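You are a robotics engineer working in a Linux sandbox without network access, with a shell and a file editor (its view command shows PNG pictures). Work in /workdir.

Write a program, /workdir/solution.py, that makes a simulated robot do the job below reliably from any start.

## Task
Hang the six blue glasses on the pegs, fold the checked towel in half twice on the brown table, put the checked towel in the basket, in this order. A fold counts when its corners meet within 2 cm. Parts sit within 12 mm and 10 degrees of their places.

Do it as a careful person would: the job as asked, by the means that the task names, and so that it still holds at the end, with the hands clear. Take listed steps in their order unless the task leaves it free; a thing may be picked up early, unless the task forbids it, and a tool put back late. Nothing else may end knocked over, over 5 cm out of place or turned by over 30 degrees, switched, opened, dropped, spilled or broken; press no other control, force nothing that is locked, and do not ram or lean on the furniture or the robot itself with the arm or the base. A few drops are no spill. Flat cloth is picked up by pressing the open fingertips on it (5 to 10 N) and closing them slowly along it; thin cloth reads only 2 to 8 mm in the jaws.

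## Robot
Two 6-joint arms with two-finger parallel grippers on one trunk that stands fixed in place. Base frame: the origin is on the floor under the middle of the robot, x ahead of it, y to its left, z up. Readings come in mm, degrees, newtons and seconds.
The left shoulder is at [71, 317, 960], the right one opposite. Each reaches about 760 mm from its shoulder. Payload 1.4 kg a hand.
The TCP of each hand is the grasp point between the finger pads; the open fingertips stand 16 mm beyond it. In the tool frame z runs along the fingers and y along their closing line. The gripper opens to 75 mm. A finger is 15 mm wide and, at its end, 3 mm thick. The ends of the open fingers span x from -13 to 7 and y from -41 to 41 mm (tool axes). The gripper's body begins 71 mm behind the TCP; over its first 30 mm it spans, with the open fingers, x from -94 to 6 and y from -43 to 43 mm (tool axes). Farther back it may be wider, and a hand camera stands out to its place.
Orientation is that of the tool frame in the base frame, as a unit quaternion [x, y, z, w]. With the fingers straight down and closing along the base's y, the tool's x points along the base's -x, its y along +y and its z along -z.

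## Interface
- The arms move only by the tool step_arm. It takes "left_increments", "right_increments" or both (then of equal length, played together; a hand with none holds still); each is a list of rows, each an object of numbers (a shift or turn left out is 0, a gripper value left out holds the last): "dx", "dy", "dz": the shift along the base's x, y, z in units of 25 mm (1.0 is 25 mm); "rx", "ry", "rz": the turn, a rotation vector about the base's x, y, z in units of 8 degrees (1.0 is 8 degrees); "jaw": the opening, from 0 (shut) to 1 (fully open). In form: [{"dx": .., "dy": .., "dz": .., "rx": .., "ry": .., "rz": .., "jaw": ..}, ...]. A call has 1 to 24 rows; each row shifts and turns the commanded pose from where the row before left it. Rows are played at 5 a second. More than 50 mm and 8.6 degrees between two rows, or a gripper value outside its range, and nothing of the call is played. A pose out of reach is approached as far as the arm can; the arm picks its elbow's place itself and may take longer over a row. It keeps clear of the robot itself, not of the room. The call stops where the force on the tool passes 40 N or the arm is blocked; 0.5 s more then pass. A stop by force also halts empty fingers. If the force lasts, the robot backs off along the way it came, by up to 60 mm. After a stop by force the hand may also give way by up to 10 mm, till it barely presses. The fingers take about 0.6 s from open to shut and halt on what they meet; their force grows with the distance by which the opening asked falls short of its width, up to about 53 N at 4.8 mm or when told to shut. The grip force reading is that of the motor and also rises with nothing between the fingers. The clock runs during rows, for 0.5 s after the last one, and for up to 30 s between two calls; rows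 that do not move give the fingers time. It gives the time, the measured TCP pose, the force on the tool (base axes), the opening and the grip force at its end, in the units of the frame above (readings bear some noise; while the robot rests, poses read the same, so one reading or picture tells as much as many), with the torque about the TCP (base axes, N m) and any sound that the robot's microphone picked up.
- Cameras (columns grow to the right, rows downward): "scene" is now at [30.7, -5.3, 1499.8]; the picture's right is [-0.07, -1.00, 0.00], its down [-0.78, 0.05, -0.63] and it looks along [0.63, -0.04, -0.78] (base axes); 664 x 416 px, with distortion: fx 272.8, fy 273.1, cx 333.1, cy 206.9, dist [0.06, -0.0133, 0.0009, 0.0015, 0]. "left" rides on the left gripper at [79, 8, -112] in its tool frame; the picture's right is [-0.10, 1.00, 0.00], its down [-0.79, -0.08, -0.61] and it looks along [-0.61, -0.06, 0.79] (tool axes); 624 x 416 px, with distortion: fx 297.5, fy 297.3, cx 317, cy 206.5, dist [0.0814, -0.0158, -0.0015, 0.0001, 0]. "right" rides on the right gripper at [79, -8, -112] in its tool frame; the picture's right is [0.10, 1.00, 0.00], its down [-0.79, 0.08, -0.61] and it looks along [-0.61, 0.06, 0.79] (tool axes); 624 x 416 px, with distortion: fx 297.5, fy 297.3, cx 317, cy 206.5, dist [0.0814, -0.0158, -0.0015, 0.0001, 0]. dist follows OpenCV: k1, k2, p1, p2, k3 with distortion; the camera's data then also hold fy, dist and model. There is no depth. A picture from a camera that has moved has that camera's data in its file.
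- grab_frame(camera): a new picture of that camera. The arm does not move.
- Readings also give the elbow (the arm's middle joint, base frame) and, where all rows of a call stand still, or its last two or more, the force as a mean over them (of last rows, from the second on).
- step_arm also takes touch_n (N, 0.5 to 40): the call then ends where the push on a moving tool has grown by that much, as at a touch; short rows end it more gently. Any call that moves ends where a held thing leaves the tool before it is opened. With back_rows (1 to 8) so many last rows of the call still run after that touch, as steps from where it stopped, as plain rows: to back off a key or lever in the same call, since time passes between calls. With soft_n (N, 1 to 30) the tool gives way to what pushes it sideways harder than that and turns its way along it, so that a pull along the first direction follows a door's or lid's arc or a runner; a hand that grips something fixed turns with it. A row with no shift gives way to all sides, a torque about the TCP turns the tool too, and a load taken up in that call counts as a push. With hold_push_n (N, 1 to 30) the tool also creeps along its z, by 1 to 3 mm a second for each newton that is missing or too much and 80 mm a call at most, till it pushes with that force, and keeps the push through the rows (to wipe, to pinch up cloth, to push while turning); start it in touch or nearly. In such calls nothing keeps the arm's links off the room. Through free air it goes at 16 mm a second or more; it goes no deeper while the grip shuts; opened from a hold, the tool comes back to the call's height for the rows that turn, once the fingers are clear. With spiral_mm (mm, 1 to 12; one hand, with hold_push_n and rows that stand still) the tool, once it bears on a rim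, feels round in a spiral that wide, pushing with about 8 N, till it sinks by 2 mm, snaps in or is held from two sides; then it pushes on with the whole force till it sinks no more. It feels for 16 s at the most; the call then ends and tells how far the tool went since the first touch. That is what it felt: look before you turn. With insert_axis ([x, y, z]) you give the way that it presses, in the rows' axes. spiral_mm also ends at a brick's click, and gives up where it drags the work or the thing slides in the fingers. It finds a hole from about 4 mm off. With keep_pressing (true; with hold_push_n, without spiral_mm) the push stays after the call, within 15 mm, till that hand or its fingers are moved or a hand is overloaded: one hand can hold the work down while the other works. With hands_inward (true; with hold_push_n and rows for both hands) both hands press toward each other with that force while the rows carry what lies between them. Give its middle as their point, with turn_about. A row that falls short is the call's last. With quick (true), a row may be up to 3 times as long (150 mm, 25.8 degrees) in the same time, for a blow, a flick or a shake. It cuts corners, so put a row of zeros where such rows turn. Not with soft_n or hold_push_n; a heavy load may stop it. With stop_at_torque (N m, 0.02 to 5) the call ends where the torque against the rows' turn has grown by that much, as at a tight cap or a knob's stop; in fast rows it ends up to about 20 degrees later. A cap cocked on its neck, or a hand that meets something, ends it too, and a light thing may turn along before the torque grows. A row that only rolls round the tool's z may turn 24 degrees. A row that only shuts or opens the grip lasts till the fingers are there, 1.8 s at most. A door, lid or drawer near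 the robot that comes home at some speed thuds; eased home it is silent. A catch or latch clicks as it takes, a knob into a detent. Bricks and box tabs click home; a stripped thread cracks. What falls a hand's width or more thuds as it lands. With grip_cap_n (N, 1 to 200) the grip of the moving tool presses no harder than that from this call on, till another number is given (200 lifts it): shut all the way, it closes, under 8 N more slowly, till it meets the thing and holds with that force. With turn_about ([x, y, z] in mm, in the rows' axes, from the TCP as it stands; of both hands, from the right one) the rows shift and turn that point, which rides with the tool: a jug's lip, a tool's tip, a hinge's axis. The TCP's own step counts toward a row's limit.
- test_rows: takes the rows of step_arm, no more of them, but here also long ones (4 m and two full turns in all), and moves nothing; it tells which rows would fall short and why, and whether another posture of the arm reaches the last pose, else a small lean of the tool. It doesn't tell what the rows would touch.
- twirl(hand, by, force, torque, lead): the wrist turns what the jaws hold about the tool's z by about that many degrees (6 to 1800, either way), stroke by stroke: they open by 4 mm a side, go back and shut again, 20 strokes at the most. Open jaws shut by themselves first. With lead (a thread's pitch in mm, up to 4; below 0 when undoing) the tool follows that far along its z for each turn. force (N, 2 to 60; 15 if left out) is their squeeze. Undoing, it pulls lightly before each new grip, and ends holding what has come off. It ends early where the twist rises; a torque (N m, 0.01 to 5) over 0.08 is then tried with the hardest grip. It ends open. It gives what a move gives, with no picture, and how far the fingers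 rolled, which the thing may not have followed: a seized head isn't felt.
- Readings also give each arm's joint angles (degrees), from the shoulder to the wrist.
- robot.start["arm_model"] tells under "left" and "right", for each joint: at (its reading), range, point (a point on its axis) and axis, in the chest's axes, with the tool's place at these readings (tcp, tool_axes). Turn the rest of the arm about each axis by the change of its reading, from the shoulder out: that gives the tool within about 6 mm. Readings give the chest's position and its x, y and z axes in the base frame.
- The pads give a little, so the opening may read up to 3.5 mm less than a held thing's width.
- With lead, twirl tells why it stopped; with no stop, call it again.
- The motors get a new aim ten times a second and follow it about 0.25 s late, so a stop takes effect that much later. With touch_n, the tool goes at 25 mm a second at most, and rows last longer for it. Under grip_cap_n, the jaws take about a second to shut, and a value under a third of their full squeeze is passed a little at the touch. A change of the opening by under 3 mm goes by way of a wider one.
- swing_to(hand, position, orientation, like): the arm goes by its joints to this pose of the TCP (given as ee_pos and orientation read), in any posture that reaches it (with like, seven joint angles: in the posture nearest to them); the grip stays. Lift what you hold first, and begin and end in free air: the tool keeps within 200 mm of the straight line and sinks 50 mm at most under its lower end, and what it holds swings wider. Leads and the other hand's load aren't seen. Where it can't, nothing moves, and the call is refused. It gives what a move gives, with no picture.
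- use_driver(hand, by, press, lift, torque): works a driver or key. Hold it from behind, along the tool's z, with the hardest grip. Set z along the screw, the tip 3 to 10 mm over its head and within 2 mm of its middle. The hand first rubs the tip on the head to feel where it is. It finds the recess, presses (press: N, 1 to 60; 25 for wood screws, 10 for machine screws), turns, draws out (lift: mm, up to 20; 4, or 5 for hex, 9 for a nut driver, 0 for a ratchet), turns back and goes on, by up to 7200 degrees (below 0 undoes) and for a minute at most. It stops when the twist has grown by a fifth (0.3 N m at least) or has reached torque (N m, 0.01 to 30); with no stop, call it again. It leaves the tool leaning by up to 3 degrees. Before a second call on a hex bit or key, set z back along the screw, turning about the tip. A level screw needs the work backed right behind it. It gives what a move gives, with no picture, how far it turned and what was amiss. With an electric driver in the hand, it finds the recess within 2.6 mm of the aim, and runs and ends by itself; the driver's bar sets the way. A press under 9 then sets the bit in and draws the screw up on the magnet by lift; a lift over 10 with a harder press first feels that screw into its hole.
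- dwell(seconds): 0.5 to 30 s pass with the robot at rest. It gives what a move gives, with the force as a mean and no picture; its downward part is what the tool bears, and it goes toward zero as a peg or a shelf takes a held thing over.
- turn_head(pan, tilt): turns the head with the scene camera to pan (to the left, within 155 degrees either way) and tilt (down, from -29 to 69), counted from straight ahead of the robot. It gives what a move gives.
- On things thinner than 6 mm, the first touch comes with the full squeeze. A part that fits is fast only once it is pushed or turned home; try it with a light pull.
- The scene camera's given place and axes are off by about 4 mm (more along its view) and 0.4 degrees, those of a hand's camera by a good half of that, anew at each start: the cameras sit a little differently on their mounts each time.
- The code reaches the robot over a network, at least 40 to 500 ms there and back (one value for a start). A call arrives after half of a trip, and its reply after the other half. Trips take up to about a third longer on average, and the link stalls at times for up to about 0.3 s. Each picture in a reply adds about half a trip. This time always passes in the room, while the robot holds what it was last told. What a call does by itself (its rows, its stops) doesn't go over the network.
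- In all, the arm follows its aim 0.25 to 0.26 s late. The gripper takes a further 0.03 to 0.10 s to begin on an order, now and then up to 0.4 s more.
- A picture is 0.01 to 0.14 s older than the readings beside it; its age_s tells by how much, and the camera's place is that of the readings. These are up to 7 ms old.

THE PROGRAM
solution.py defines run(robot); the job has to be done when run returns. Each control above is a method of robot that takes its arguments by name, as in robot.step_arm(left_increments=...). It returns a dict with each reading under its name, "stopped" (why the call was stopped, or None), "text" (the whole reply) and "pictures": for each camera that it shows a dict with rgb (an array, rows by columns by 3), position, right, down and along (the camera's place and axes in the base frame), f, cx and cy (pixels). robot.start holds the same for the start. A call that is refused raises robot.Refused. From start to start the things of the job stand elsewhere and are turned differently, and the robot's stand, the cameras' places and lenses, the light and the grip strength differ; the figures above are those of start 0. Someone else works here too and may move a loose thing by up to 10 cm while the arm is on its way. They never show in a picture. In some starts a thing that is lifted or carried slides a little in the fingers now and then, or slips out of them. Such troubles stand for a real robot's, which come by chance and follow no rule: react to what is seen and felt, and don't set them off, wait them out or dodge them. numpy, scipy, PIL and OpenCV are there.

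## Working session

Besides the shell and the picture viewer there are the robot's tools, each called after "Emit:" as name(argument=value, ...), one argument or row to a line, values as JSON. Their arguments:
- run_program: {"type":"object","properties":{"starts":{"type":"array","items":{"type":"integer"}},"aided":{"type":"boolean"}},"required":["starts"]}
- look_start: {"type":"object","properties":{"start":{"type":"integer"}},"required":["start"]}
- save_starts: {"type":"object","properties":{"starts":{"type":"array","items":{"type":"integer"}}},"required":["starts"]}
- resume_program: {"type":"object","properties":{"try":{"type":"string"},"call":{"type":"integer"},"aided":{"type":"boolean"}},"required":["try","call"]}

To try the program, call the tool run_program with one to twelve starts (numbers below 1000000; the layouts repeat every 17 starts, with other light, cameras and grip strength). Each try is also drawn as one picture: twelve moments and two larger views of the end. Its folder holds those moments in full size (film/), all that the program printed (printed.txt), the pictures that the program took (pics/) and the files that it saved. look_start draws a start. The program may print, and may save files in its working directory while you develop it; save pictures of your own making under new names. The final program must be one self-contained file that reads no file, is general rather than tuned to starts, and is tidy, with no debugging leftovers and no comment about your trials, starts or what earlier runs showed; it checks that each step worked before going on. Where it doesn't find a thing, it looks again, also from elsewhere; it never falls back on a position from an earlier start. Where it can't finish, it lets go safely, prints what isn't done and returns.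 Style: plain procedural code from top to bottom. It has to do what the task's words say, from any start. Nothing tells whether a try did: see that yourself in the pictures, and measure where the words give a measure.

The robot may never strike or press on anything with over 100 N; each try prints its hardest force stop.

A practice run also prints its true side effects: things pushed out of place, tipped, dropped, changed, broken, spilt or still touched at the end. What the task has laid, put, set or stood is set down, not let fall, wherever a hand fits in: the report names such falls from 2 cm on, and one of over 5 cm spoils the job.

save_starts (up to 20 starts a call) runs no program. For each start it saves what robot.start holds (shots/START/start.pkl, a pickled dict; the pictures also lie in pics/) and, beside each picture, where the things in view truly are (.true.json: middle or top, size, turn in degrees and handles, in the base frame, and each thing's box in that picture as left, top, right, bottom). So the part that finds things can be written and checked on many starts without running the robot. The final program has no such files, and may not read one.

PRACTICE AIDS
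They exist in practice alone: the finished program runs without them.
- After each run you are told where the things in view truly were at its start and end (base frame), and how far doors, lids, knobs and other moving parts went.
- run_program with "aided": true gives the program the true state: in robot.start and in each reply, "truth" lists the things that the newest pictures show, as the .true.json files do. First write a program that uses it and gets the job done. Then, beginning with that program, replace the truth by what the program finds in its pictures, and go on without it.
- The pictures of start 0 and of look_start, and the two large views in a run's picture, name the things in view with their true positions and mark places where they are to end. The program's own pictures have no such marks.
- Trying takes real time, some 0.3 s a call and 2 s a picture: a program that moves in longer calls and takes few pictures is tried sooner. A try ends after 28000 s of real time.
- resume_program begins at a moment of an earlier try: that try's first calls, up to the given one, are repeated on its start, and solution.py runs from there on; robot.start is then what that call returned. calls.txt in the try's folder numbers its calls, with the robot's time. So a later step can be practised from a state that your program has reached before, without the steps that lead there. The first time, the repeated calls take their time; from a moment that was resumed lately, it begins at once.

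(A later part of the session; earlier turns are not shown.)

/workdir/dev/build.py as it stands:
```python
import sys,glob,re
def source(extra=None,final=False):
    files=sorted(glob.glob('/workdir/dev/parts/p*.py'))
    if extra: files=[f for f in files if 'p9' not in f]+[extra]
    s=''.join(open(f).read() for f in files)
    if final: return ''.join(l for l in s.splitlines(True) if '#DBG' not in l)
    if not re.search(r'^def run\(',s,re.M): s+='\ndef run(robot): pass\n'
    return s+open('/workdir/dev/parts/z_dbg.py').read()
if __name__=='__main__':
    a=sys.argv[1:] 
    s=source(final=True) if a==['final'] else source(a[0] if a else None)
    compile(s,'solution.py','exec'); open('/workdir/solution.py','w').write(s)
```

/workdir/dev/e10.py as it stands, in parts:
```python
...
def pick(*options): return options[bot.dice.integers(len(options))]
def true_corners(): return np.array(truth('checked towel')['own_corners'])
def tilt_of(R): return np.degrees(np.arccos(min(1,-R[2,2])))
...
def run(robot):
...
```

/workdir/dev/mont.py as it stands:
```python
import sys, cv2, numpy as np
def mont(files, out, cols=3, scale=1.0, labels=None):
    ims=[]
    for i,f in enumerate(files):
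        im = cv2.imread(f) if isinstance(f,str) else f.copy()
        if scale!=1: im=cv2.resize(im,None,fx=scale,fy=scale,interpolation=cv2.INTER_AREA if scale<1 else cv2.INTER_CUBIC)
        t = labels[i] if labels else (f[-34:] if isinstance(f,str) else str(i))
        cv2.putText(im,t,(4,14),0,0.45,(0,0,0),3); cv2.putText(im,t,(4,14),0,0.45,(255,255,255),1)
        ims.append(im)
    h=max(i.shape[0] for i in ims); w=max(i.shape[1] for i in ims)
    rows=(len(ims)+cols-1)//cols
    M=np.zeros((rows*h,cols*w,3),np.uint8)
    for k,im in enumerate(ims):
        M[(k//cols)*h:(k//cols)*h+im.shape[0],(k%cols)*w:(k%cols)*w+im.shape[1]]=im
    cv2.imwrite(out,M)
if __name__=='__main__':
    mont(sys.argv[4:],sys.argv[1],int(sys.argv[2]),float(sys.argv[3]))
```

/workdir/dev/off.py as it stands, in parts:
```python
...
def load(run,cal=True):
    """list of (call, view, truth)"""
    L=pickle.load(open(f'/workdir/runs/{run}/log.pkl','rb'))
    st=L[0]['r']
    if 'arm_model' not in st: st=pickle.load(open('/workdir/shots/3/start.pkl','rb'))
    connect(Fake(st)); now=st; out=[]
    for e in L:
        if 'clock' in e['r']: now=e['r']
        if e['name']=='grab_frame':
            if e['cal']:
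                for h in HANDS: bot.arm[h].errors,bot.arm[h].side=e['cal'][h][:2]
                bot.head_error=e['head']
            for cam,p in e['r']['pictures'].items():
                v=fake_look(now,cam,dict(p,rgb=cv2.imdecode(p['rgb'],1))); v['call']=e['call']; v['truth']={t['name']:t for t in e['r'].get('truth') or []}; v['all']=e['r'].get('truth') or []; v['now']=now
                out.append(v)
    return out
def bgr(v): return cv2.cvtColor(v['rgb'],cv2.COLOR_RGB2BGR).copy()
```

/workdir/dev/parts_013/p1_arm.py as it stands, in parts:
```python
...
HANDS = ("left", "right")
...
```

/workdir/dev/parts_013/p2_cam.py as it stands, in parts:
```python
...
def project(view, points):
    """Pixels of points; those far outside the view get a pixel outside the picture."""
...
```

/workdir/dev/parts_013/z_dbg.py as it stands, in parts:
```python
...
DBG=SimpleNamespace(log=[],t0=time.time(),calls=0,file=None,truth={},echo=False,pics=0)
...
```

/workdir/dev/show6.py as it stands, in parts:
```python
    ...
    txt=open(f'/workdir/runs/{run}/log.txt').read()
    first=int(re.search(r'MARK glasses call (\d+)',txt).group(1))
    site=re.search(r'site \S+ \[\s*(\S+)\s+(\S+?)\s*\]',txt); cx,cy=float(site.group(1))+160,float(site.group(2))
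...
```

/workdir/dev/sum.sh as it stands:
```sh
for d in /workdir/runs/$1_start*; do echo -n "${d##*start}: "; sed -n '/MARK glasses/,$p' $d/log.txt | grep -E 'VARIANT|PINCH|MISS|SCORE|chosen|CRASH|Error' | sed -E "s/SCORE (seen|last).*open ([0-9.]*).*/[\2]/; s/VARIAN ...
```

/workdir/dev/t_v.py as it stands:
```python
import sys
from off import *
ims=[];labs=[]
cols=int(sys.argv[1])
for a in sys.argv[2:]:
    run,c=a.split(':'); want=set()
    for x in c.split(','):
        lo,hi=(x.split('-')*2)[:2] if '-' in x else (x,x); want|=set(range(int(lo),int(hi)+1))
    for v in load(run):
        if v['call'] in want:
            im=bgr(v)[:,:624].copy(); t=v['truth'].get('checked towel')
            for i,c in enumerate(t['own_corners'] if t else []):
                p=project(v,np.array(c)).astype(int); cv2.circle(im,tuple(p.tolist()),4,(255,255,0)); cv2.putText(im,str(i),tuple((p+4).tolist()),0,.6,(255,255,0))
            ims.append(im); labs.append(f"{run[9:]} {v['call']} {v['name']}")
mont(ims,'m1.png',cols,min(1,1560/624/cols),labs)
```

```bash
cd /workdir/dev; sh sum.sh 014 | sed -E 's/ (0|1|3)[0-9] [0-9]{3}//g; s/array//g' | cut -c1-700
```

```text
119: 105 m0 {L3.1, R2.2} m0 {L4.0, R0.0} MISS the fingers did not catch the towel m0 {L2.2, R2.9} m0 {L1.9, R1.9} CRASH Traceback (most recent call last): TypeError: 'NoneType' object is not subscriptable 
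120: 70 m0 {L2.3, R2.3} m0 {L2.0, R3.2} m0 {L2.3, R2.0} m0 {L2.0, R2.0} CRASH Traceback (most recent call last): TypeError: 'NoneType' object is not subscriptable 
121: 70 m0 {L2.2, R2.7} m0 {L3.4, R3.4} m0 {L2.1, R7.1} m0 {L4.3, R6.4} m0 {L3.5, R3.6} m0 {L4.8, R7.8} m0 {L1.8, R2.7} 
123: 70 [0.21] m0 {L2.7, R2.3} [0.64] m0 {L2.7, R3.1} [0.64] m0 {L2.3, R0.0} MISS the fingers did not catch the towel [0.61] m0 {L3.5, R2.3} [0.79] m0 {L2.3, R2.0} [0.82] fold1 40 bias 8 {L2.3, R2.7} fold1 03 9 12 16 open 0.5 top 765.0 nudge 2 {L([-1.1,  4.9]), R([16.4,  2.7])} nudge 2 {L([-1.1,  4.4]), R([14.2,  2.5])} nudged 03 9 12 14 open 0.5 top 765.0 fold2 hang left 46 press 2 {L3.9} MISS an edge of the towel is not to be seen 
125: 105 m0 {L2.7, R2.9} m0 {L4.5, R2.4} m0 {L1.8, R2.4} m0 {L2.0, R2.5} m0 {L2.4, R1.8} m0 {L2.4, R3.5} m0 {L2.5, R3.4} 
126: 105 m0 {L2.2, R2.5} m0 {L3.1, R1.7} m0 {L3.6, R2.2} m0 {L6.2, R3.4} m0 {L2.0, R3.4} m0 {L4.5, R2.2} m0 {L2.2, R2.8} 
127: 
130: 70 m0 {L2.4, R3.2} m0 {L4.3, R3.5} m0 {L2.2, R2.4} CRASH Traceback (most recent call last): TypeError: 'NoneType' object is not subscriptable 
131: 70 m0 {L2.8, R2.8} m0 {L2.5, R3.7} m1 {L2.5, R3.9} m0 {L2.3, R2.8} m0 {L2.3, R0.2} MISS the fingers did not catch the towel m2 {L2.3, R3.0} m0 {L2.3, R2.1} 
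132: 70 m0 {L3.1, R3.2} m0 {L2.0, R4.1} m0 {L0.0, R2.7} MISS the fingers did not catch the towel [0.46] m0 {L0.0, R1.9} MISS the fingers did not catch the towel [0.47] m0 {L1.9, R2.9} [0.62] m0 {L2.2, R1.9} [0.76] m0 {L1.9, R2.2} [0.74] 
133: 105 m0 {L2.6, R2.6} m1 {L1.8, R2.6} m0 {L1.5, R2.2} m0 MISS an arm fell short of its pose m0 MISS an arm fell short of its pose m0 MISS an arm fell short of its pose m0 MISS an arm fell short of its pose 
135: 70 m0 {L2.3, R2.5} m0 {L1.9, R3.8} m0 {L1.8, R3.7} m0 {L2.3, R1.9} m0 {L2.0, R2.2} m0 {L2.3, R5.2} m0 {L2.0, R1.9} 
```

```bash
cd /workdir/dev; python3 show6.py 2.2 014_start121 014_start125 014_start126 014_start131 014_start132 014_start133 014_start135; grep -A2 calib ../runs/014_start127/log.txt | cut -c1-200; grep -B3 'fell short' ../runs/014_start133/log.txt | cut -c1-330 | head -8
```

```text
calib [(84, 0.71), (80, 2.03)] 287 67 
 [ 0.4  0.5 -0.8  1.7  1.  -1.6 -0.1  0.   0.  -0.1  0.2 -0.   0.1  0.   0.   0.1  0.3  0.1  0.2  0.  -0.1 -0.  -0.  -0. ] 
 [-0.2  2.2 -2.   3.8 -1.   0.7 -0.6  0.1 -0.1 -0.6  0.8 -0.8  0.1  0.   0.  -0.   0.4 -0.1  0.1  0.5  0.2  0.  -0.  -0. ] [ -2.7   4.  -12.3   0.8  -0.2  -0.4]
--
calib [(168, 0.65), (162, 2.05)] 586 67 
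 [ 0.6  0.3 -0.4  1.6  1.  -1.4 -0.1  0.1  0.  -0.1  0.1  0.   0.1  0.   0.   0.1  0.2  0.1  0.   0.1 -0.5 -0.  -0.  -0. ] 
 [-0.4  1.9 -1.8  4.  -1.1  0.5 -0.5  0.3 -0.  -0.6  1.  -0.5  0.1  0.1  0.   0.   0.3 -0.  -0.1  0.4 -0.3  0.1 -0.  -0. ] [ -3.5   4.  -15.    0.8  -0.4  -0.4]
middle [ 327.8 -125.4] [0. 0.] cost 1.73
TRY right askew 0.0 tilt 38.0
   [92] t=169.9 real=647  right hand out of reach, approached as far as the arm can: row 2 (row 2: the arm would meet the robot's body; short by 14.0 mm and 0.0 degrees) l:[471.7 -95.1 814.1] off[-22.    7.5  48.1] rot[-0.  -0.1 -0.3] held[-1.3 11.3 -8.  -2.4 -1.2 -1.5] F[-3.2, 4.5, 0.3] w40.5/0.1 r:[ 286.6 -127.   816. ] off[-3
MISS an arm fell short of its pose
--
middle [ 327.8 -125.5] [0. 0.] cost 1.22
TRY right askew 0.0 tilt 38.0
   [102] t=187.9 real=674  right hand out of reach, approached as far as the arm can: row 2 (row 2: the arm would meet the robot's body; short by 13.0 mm and 0.0 degrees) l:[472.8 -92.6 813.1] off[-20.8   9.9  47.1] rot[-0.2  0.1 -0.4] held[-0.9 11.5 -8.6 -2.  -0.7 -1.2] F[-4.3, 4.0, -0.2] w40.5/0.1 r:[ 286.3 -124.7  817.5] off[
```

View /workdir/dev/m1.png

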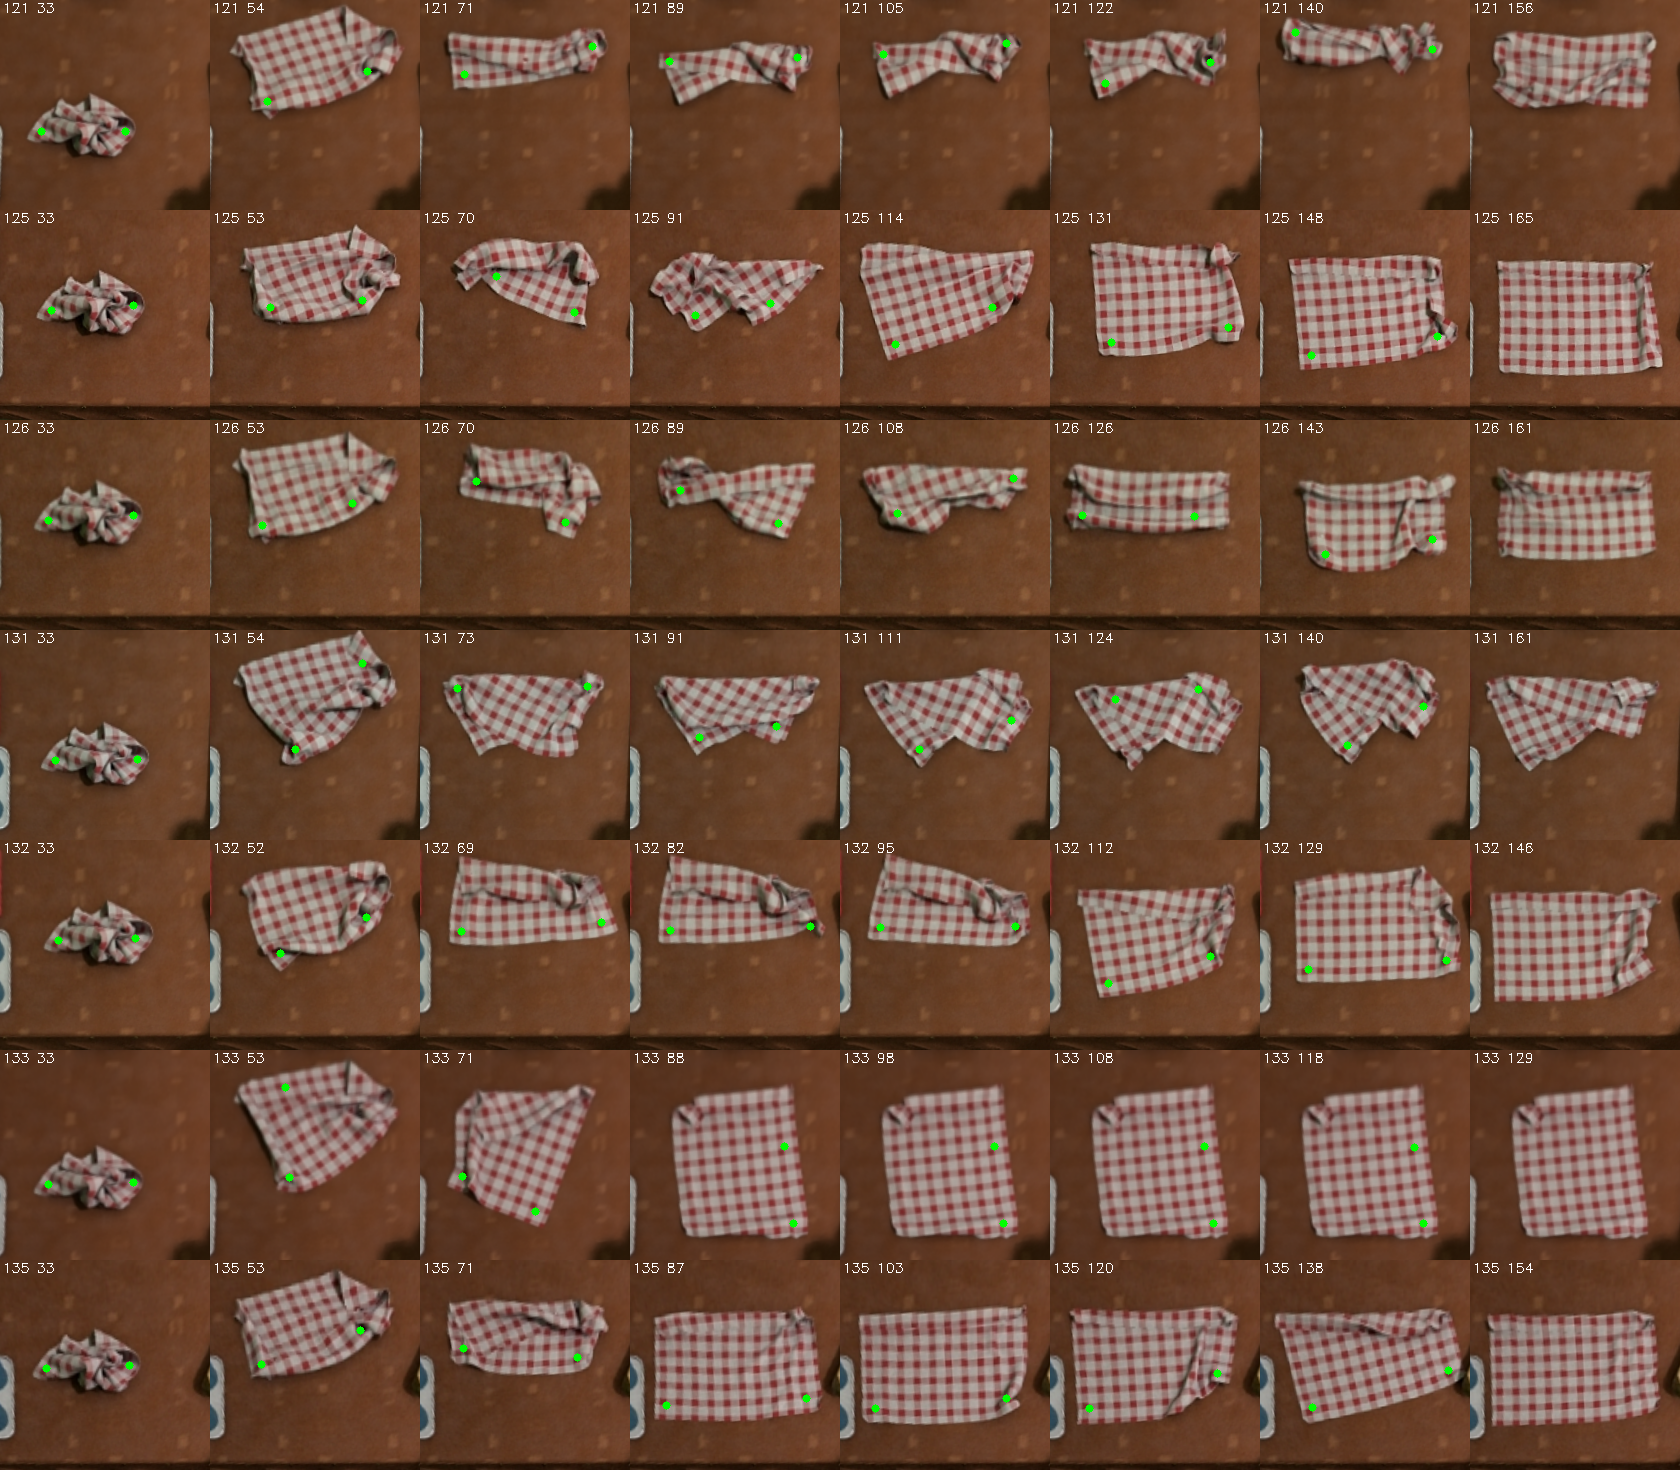

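```bash
cd /workdir/dev; python3 - <<'EOF'
import re,glob,subprocess
import numpy as np
for d in sorted(glob.glob('/workdir/runs/011_start*')):
    t=open(d+'/log.txt').read(); t=t[t.find('MARK glasses'):]
    out=[]
    for m in re.finditer(r'stretch [^\n]*\n\s*\[(\d+)\] look scene (\[\[.*?\]\])',t):
        c=np.array(eval(m.group(2))); out.append(str((1126-np.sort(c[:,2])[:2]).tolist()))
    print(d[-2:],' '.join(out))
a=[]
for s,calls in ((135,(87,103,120,138)),(125,(131,148)),(132,(129,)),(133,(88,))):
    t=open(f'/workdir/runs/014_start{s}/log.txt').read()
    c=[re.search(r'\[%d\] look scene.*?\[(\d+)\] look right'%k,t,re.S).group(1) for k in calls]; a.append(f'014_start{s}:'+','.join(c))
subprocess.run(['python3','t_v.py','3']+a)
EOF
```

```text
68 
69 
70 
72 
74 
75 
77 
78 
79 
81 
82 
84 
```

View /workdir/dev/m1.png

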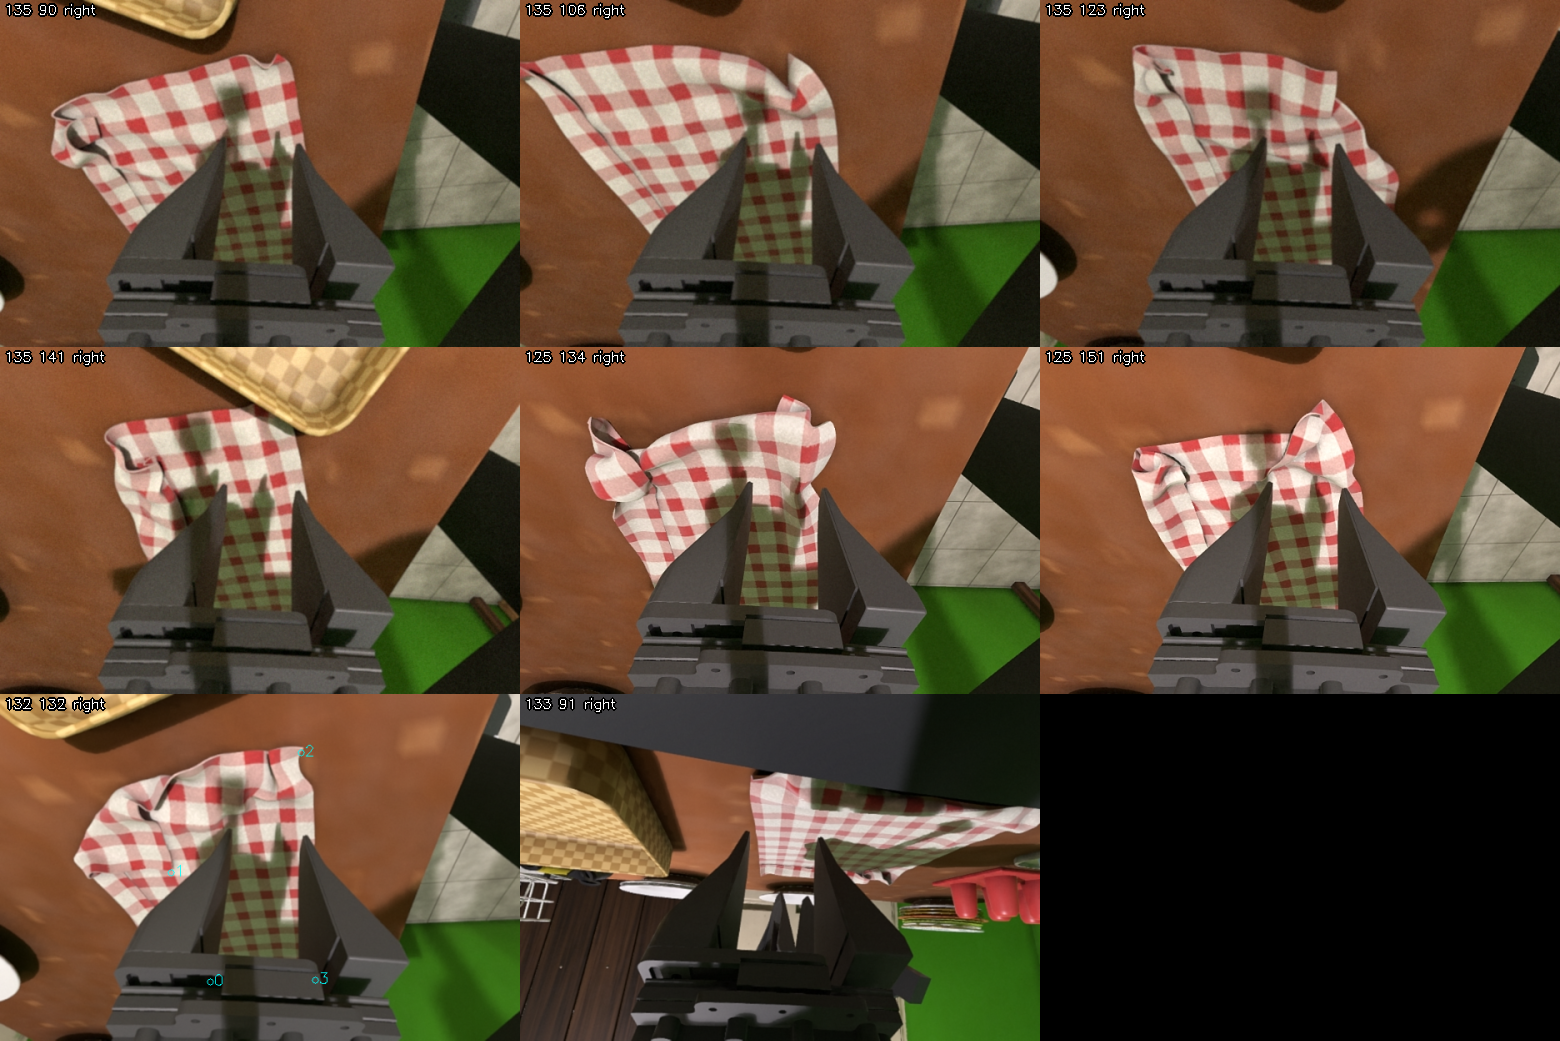

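```bash
cd /workdir/dev; cat > t_hang.py <<'EOF'
from off import *
DBG.echo=False
ims=[];labs=[]
for d in sorted(glob.glob('/workdir/runs/010_start*')+glob.glob('/workdir/runs/011_start*')):
    run=d.split('/')[-1]; out=[]
    if not os.path.exists(d+'/log.pkl'): continue
    for v in load(run):
        P=[np.array(v['now'][h+'_ee_pos']) for h in HANDS]
        t=v['truth'].get('checked towel')
        if v['name']=='scene' and min(p[2] for p in P)>1050 and t:
            c=np.array(t['own_corners']); z=np.mean([p[2] for p in P])-16
            out.append('%d:%d(%d,x%+d)'%(v['call'],z-c[:,2].min(),c[:,2].min()-750,c[c[:,2].argmin(),0]-np.mean([p[0] for p in P])))
            if len(out)<3 and len(ims)<15:
                im=bgr(v)
                for i,q in enumerate(c): p=project(v,q).astype(int); cv2.circle(im,tuple(p.tolist()),4,(255,255,0)); cv2.putText(im,str(i),tuple((p+4).tolist()),0,.5,(255,255,0))
                ims.append(im[30:330,170:500]); labs.append(run[9:]+' '+out[-1])
    print(run,*out)
if ims: mont(ims,'m1.png',5,1,labs)
EOF
python3 t_hang.py
```

```text
010_start51
010_start52
010_start54
010_start55
010_start56
010_start59
010_start60
010_start61
010_start62
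010_start63
010_start66
010_start67
011_start68
011_start69
011_start70
011_start72
011_start74
011_start75
011_start77
011_start78
011_start79
011_start81
011_start82
011_start84
```

View /workdir/dev/m1.png

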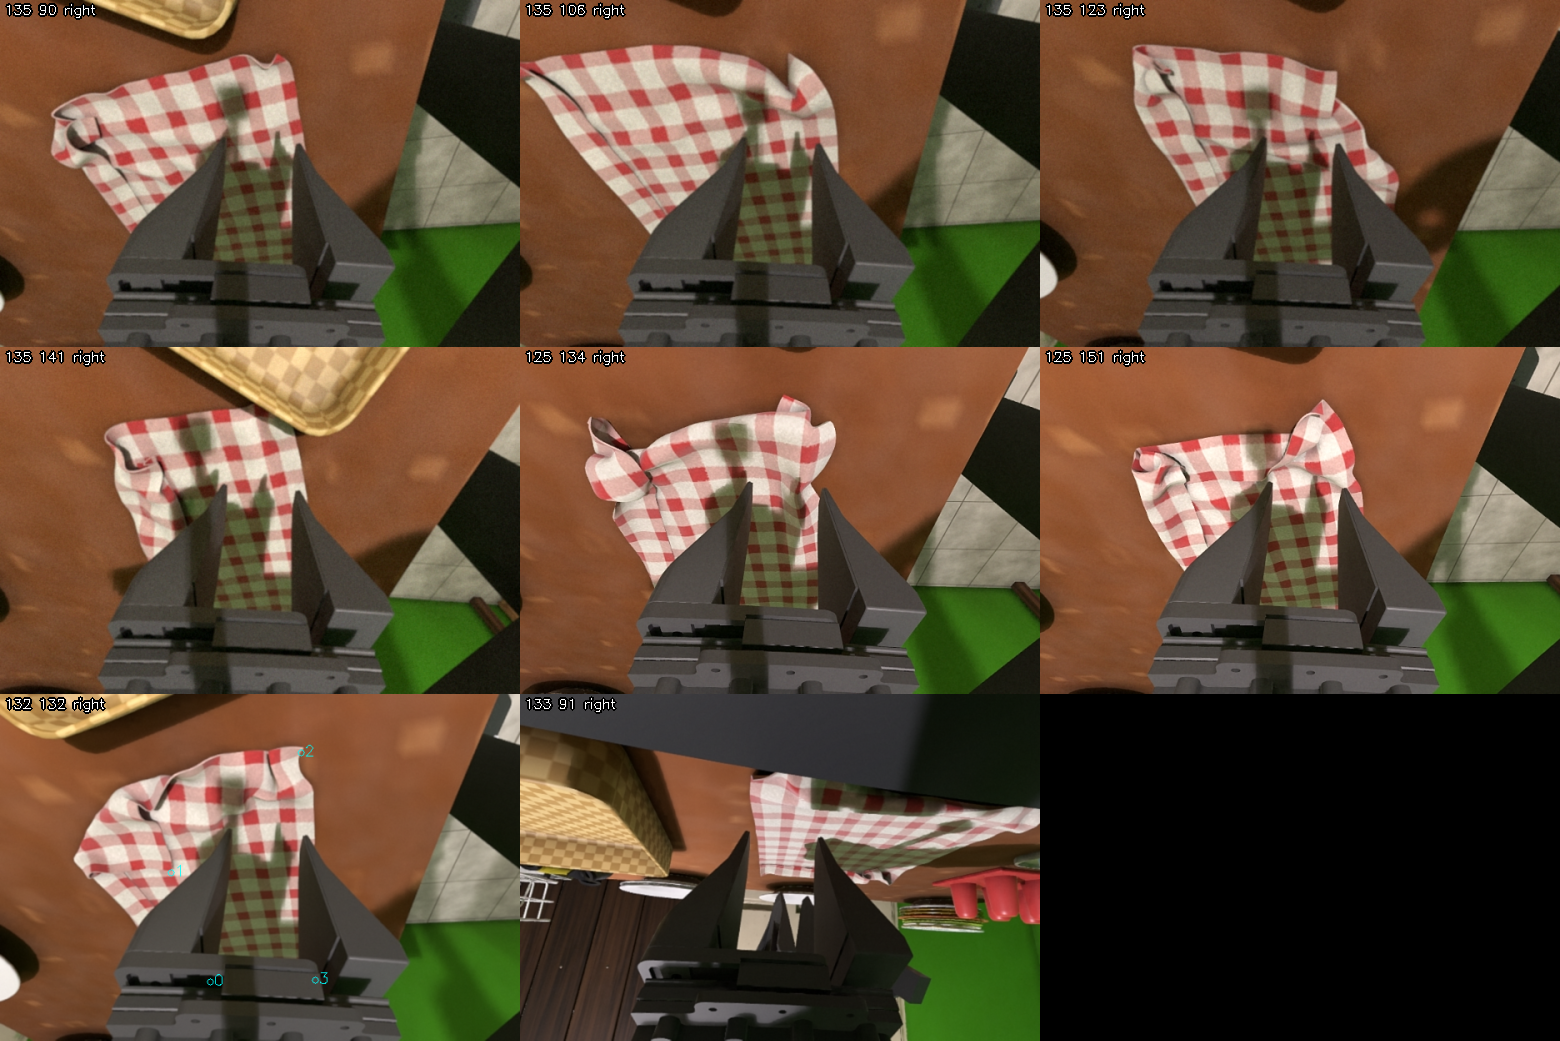

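```bash
cd /workdir/dev; wc -l parts/*.py e10.py; cat parts/p1_arm.py
```

```text
  342 parts/p1_arm.py
  304 parts/p2_cam.py
  310 parts/p3_glass.py
  172 parts/p4_towel_see.py
  342 parts/p5_towel_hold.py
   52 parts/z_dbg.py
  188 e10.py
 1710 total
"""Hang six glasses on their pegs, spread and fold the towel twice, lay it in the basket.

Lengths are in mm and angles in degrees, in the robot's base frame.
A pose is a pair (place of the fingertips, rotation matrix of the tool).
"""
import itertools
from types import SimpleNamespace

import cv2
import numpy as np
from scipy import ndimage as ndi
from scipy.optimize import minimize
from scipy.spatial.transform import Rotation

HANDS = ("left", "right")
TABLE = 750.0
UP = np.array([0.0, 0.0, 1.0])
TIP = np.array([5.0, 0.0, 16.0])                            # fingertips in the tool frame
CAMERA = np.array([80.0, 0.0, -135.0])                      # a hand's camera, from the fingertips
FULL_JAW = 75.0
POSTURE = np.array([0.0, 30.0, 88.0, 38.0, 90.0, 0.0])      # usual joint angles at work
ELBOW_BEND = 31.0                                           # a straighter arm reads false forces
FRICTION = np.array([0.22, 1.0, 1.0, 0.98, 0.76, 0.85])     # how far each joint trails its aim
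DROOP = np.array([0.0, -0.1, 0.2, 0.15, 0.1, 0.05])         # where it rests without friction
STIFFNESS = np.array([80.0, 80.0, 80.0, 10.0, 10.0, 10.0])  # N m per radian

bot = SimpleNamespace()


class Trouble(Exception):
    """A step cannot be finished."""


class Miss(Exception):
    """One attempt at a step went wrong; another may work."""


# ---------------------------------------------------------------- geometry

def unit(v):
    return np.asarray(v, float) / (np.linalg.norm(v) + 1e-12)


def dist(a, b):
    return float(np.linalg.norm(np.asarray(a, float) - b))


def at(xy, z):
    return np.array([xy[0], xy[1], z], float)


def heading(v):
    return float(np.degrees(np.arctan2(v[1], v[0])))


def toward(angle):
    return np.array([np.cos(np.radians(angle)), np.sin(np.radians(angle))])


def wrap(angle, period=360.0):
    return (angle + period / 2) % period - period / 2


def turn(vector):
    """Rotation matrix of a rotation vector given in degrees."""
    return cv2.Rodrigues(np.radians(np.asarray(vector, float)))[0]


def turn_between(a, b):
    """Rotation vector, in degrees, that takes the axes a to the axes b."""
    return np.degrees(Rotation.from_matrix(b @ a.T).as_rotvec())


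def tool(azimuth, tilt, roll=0.0):
    """Fingers that lean from straight down by tilt, toward azimuth."""
    return turn([0, 0, azimuth]) @ turn([0, 180 - tilt, 0]) @ turn([0, 0, roll])


# ---------------------------------------------------------------- kinematics

def read_arm_model(start, hand):
    model = start["arm_model"][hand]
    chest, axes = np.array(start["chest position"]), np.array(start["chest axes"]).T
    used = [i for i, (low, high) in enumerate(model["range"]) if high > low]
    tool_axes = Rotation.from_matrix(axes @ np.array(model["tool_axes"]).T).as_matrix()
    return SimpleNamespace(
        used=used, zero=np.array(model["at"])[used], range=np.array(model["range"])[used].T,
        points=np.array(model["point"])[used] @ axes.T + chest,
        axes=np.array([unit(axes @ model["axis"][i]) for i in used]),
        tip=axes @ model["tcp"] + chest + tool_axes @ TIP, tool=tool_axes,
        side=np.zeros(6),       # which way each joint last turned, from -1 to 1
        errors=np.zeros(24))    # offset, gain and play of the joints, error of the camera's mount


def chain(hand, q):
    """Pose at the joint angles q, and a point and the axis of each joint."""
    arm = bot.arm[hand]
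    R, shift, points, axes = np.eye(3), np.zeros(3), [], []
    for point, axis, angle in zip(arm.points, arm.axes, q - arm.zero):
        points.append(R @ point + shift)
        axes.append(R @ axis)
        step = turn(axis * angle)
        shift, R = shift + R @ (point - step @ point), R @ step
    return R @ arm.tip + shift, R @ arm.tool, np.array(points), np.array(axes)


def forward(hand, q):
    """Pose at the joint angles q, and the joints' Jacobian (per radian)."""
    tip, R, points, axes = chain(hand, q)
    return tip, R, np.c_[np.cross(axes, tip - points), axes].T


def arm_balls(hand, q):
    """Centres and radii of balls that cover an arm, its gripper's body and its camera."""
    tip, R, points, _ = chain(hand, q)
    spine = [*points[1:5], tip - 135 * R[:, 2]]
    balls = [(a + (b - a) * s, 52) for a, b in zip(spine, spine[1:]) for s in np.linspace(0, 1, 6)]
    balls += [(tip + R @ offset, radius) for offset, radius in (
        ((-40, 25, -105), 42), ((-40, -25, -105), 42), ((-5, 0, -50), 28),
        ((40, 0, -150), 22), (CAMERA, 26))]
    return np.array([np.r_[centre, radius] for centre, radius in balls])


def true_joints(q, side, errors):
    """The angles at which the joints truly stand when they read q."""
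    return q + errors[:6] + errors[6:12] * (q - POSTURE) / 50 - errors[12:18] * side


def read_joints(angles, side, errors):
    """What the joints read when they truly stand at these angles."""
    return POSTURE + (angles - true_joints(POSTURE, side, errors)) / (1 + errors[6:12] / 50)


def bearing(hand, p):
    return heading(np.asarray(p)[:2] - bot.arm[hand].points[0, :2])


def inverse(hand, pose, q=None, margin=3.0):
    """True joint angles for a pose, and by how much they fall short of it."""
    arm = bot.arm[hand]
    if q is None:
        q = np.r_[bearing(hand, pose[0]) * arm.axes[0, 2], POSTURE[1:]]
    low, high = true_joints(arm.range + [[margin], [-margin]], 0, arm.errors)
    low[2] = ELBOW_BEND + 1.5 * margin
    weight = np.array([1, 1, 1, 150, 150, 150.0])
    for _ in range(40):
        p, R, J = forward(hand, q)
        miss = weight * np.r_[pose[0] - p, np.radians(turn_between(R, pose[1]))]
        if np.linalg.norm(miss) < 0.1:
            break
        J = J * weight[:, None]
        step = np.degrees(np.linalg.solve(J.T @ J + 50 * np.eye(6), J.T @ miss))
        stuck = ((q <= low) & (step < 0)) | ((q >= high) & (step > 0))
        if stuck.any():
            J[:, stuck] = 0
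            step = np.degrees(np.linalg.solve(J.T @ J + 50 * np.eye(6), J.T @ miss))
        if np.abs(step).max() < 0.005:
            break
        q = np.clip(q + step * min(1.0, 20 / np.abs(step).max()), low, high)
    return q, float(np.linalg.norm(miss))


def reaches(hand, pose, margin=6.0):
    camera = pose[0] + pose[1] @ CAMERA
    return dist(camera[:2], bot.arm[hand].points[0, :2]) > 104 and inverse(hand, pose, margin=margin)[1] < 1


def leaned(hand, p, R):
    """The pose at p with the axes R, leaned outward or inward no more than the arm needs."""
    across = np.cross(at(toward(bearing(hand, p)), 0), UP)
    poses = [(np.asarray(p, float), turn(across * lean) @ R) for lean in
             [*range(0, 80, 5), -8, -16, -24, -32]]
    return next((pose for pose in poses if reaches(hand, pose)), poses[9])


def clearance(poses):
    """The gap between the two arms at these poses."""
    a, b = (arm_balls(hand, inverse(hand, poses[hand])[0]) for hand in HANDS)
    return (np.linalg.norm(a[:, None, :3] - b[:, :3], axis=2) - a[:, 3:] - b[:, 3]).min()


def joints(hand):
    return np.array(bot.now[hand + "_joint angles"], float)[bot.arm[hand].used]


def angles(hand):
    return true_joints(joints(hand), bot.arm[hand].side, bot.arm[hand].errors)


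def where(hand):
    """The true pose of a hand."""
    return forward(hand, angles(hand))[:2]


def width(hand):
    return bot.now[hand + "_width"]


# ---------------------------------------------------------------- motion

def connect(robot):
    bot.robot, bot.now = robot, robot.start
    bot.arm = {hand: read_arm_model(robot.start, hand) for hand in HANDS}
    bot.head_error = np.zeros(6)
    bot.balance = {}
    for hand in HANDS:
        restart_aim(hand, joints(hand), False)


def restart_aim(hand, sent, unsure):
    """Take the place where a hand stands as its aim; sent is what its motors were last told."""
    arm = bot.arm[hand]
    arm.sent, arm.unsure, arm.goal = sent, unsure, angles(hand)
    arm.aim, arm.push = where(hand), np.zeros(3)


def send(targets, jaws=None, **options):
    """Play joint targets, one a row, as the shifts and turns that step_arm takes."""
    count = max(len(qs) for qs in targets.values())
    for first in range(0, count, 24):
        rows = {}
        for hand, qs in targets.items():
            arm = bot.arm[hand]
            poses = [forward(hand, q)[:2] for q in [arm.sent] + qs[first:first + 24]]
            arm.sent = qs[first:first + 24][-1]
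            rows[hand + "_increments"] = []
            for i, ((p0, R0), (p1, R1)) in enumerate(zip(poses, poses[1:])):
                change = np.r_[(p1 - R1 @ TIP - p0 + R0 @ TIP) / 25, turn_between(R0, R1) / 8]
                row = dict(zip(("dx", "dy", "dz", "rx", "ry", "rz"), change.tolist()))
                if jaws and hand in jaws:
                    row["jaw"] = float(np.broadcast_to(jaws[hand], count)[first + i]) / FULL_JAW
                rows[hand + "_increments"].append(row)
        bot.now = bot.robot.step_arm(**rows, **options)
        dbg_call(targets)  #DBG
        if bot.now["stopped"] or "out of reach" in bot.now["text"]:
            for hand in targets:
                restart_aim(hand, joints(hand), True)
            raise Miss(bot.now["stopped"] or "an arm fell short of its pose")


def spring(hand, q, force):
    """How far the aim of the soft joints must lie beyond q to press with this force."""
    return np.degrees(forward(hand, q)[2][:3].T @ force / 1000 / STIFFNESS)


def fit_rows(targets, jaws):
    """Put rows between those that shift or turn more than a row may."""
    count = len(next(iter(targets.values())))
    parts = np.ones(count, int)
    for hand, qs in targets.items():
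        poses = [forward(hand, q)[:2] for q in [bot.arm[hand].sent] + qs]
        for i, ((p0, R0), (p1, R1)) in enumerate(zip(poses, poses[1:])):
            size = max(dist(p0, p1) / 45, np.linalg.norm(turn_between(R0, R1)) / 8.2)
            parts[i] = max(parts[i], int(size) + 1)
    for hand, qs in targets.items():
        before = [bot.arm[hand].sent] + qs
        targets[hand] = [a + (b - a) * (k + 1) / n
                         for a, b, n in zip(before, qs, parts) for k in range(n)]
    return targets, {hand: np.repeat(np.broadcast_to(jaw, count), parts)
                     for hand, jaw in (jaws or {}).items()}


def follow(paths, jaws=None, push=None, **options):
    """Lead the hands along lists of poses, with the joints' friction made up for."""
    targets = {}
    for hand, path in paths.items():
        arm = bot.arm[hand]
        force = np.zeros(3) if push is None else np.asarray(push[hand], float)
        targets[hand] = []
        for i, pose in enumerate(path):
            q, short = inverse(hand, pose, arm.goal)
            if short > 5: dbg("SHORT", hand, pose[0], short, q)  #DBG
            arm.side = np.clip(arm.side + (q - arm.goal) / 0.3, -1, 1)
            share = min(1.0, (i + 1) / min(3, len(path)))
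            sent = (read_joints(q, arm.side, arm.errors) + FRICTION * arm.side - DROOP
                    + spring(hand, q, arm.push + (force - arm.push) * share))
            targets[hand].append(np.clip(sent, arm.range[0] + 2.5, arm.range[1] - 2.5))
            arm.goal = q
        arm.aim, arm.push = path[-1], force
    send(*fit_rows(targets, jaws), **options)


def blend(a, b, share):
    return a[0] + (b[0] - a[0]) * share, turn(turn_between(a[1], b[1]) * share) @ a[1]


def travel(routes, step=35.0, jaws=None, rest=0, **options):
    """Move the hands together in straight legs through poses; step is the mm a row."""
    paths = {hand: [] for hand in routes}
    for leg in range(len(next(iter(routes.values())))):
        ends = {hand: (paths[hand][-1] if leg else bot.arm[hand].aim, route[leg])
                for hand, route in routes.items()}
        count = int(max(max(dist(a[0], b[0]) / step,
                            np.linalg.norm(turn_between(a[1], b[1])) / 6.5)
                        for a, b in ends.values())) + 1
        for hand, (a, b) in ends.items():
            paths[hand] += [blend(a, b, (i + 1) / count) for i in range(count)]
    follow({hand: path + path[-1:] * rest for hand, path in paths.items()}, jaws, **options)


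def go(hand, *route, jaw=None, **options):
    travel({hand: route}, jaws=None if jaw is None else {hand: jaw}, **options)


def raised(pose, by):
    return pose[0] + UP * by, pose[1]


def settle(hands, within=2.5, tries=2):
    """Nudge the joints that keep the hands off their aim."""
    for _ in range(tries):
        targets = {}
        for hand in hands:
            arm = bot.arm[hand]
            p, R, J = forward(hand, angles(hand))
            if dist(p, arm.aim[0]) < within and np.linalg.norm(turn_between(R, arm.aim[1])) < within:
                continue
            miss, held = arm.goal - angles(hand), arm.sent + DROOP - joints(hand)
            onward = miss * arm.side > 0.5 * np.abs(miss)
            effect = np.radians(np.abs(miss)) * np.maximum(np.linalg.norm(J[:3], axis=0), 80)
            off = effect > np.where(onward, 0.8, 1.4)
            arm.side = np.where(off, np.sign(miss), arm.side)
            lead = np.where(onward, held, 0.8 * FRICTION * arm.side)
            sent = read_joints(arm.goal, arm.side, arm.errors) + lead - DROOP
            targets[hand] = [np.where(off, sent, arm.sent)] * 3
        if not targets:
            return
        send(*fit_rows(targets, None))


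def set_jaws(jaws, rows=3):
    """Move the fingers evenly to these openings while the arms keep their aim and push."""
    steps = {hand: np.r_[np.clip(np.linspace(width(hand), jaw, rows + 1)[1:], 0, FULL_JAW), jaw]
             for hand, jaw in jaws.items()}
    # Rows that stand quite still would each wait for the fingers, so the wrist rolls a little.
    rolls = [np.r_[0, 0, 0, 0, 0, 0.3 * ((rows - row) % 2 if row < rows else 0)] for row in range(1, rows + 2)]
    send({hand: [bot.arm[hand].sent + roll for roll in rolls] for hand in jaws}, steps)


def lag(hand):
    """How far a hand stands from its aim."""
    return where(hand)[0] - bot.arm[hand].aim[0]
```

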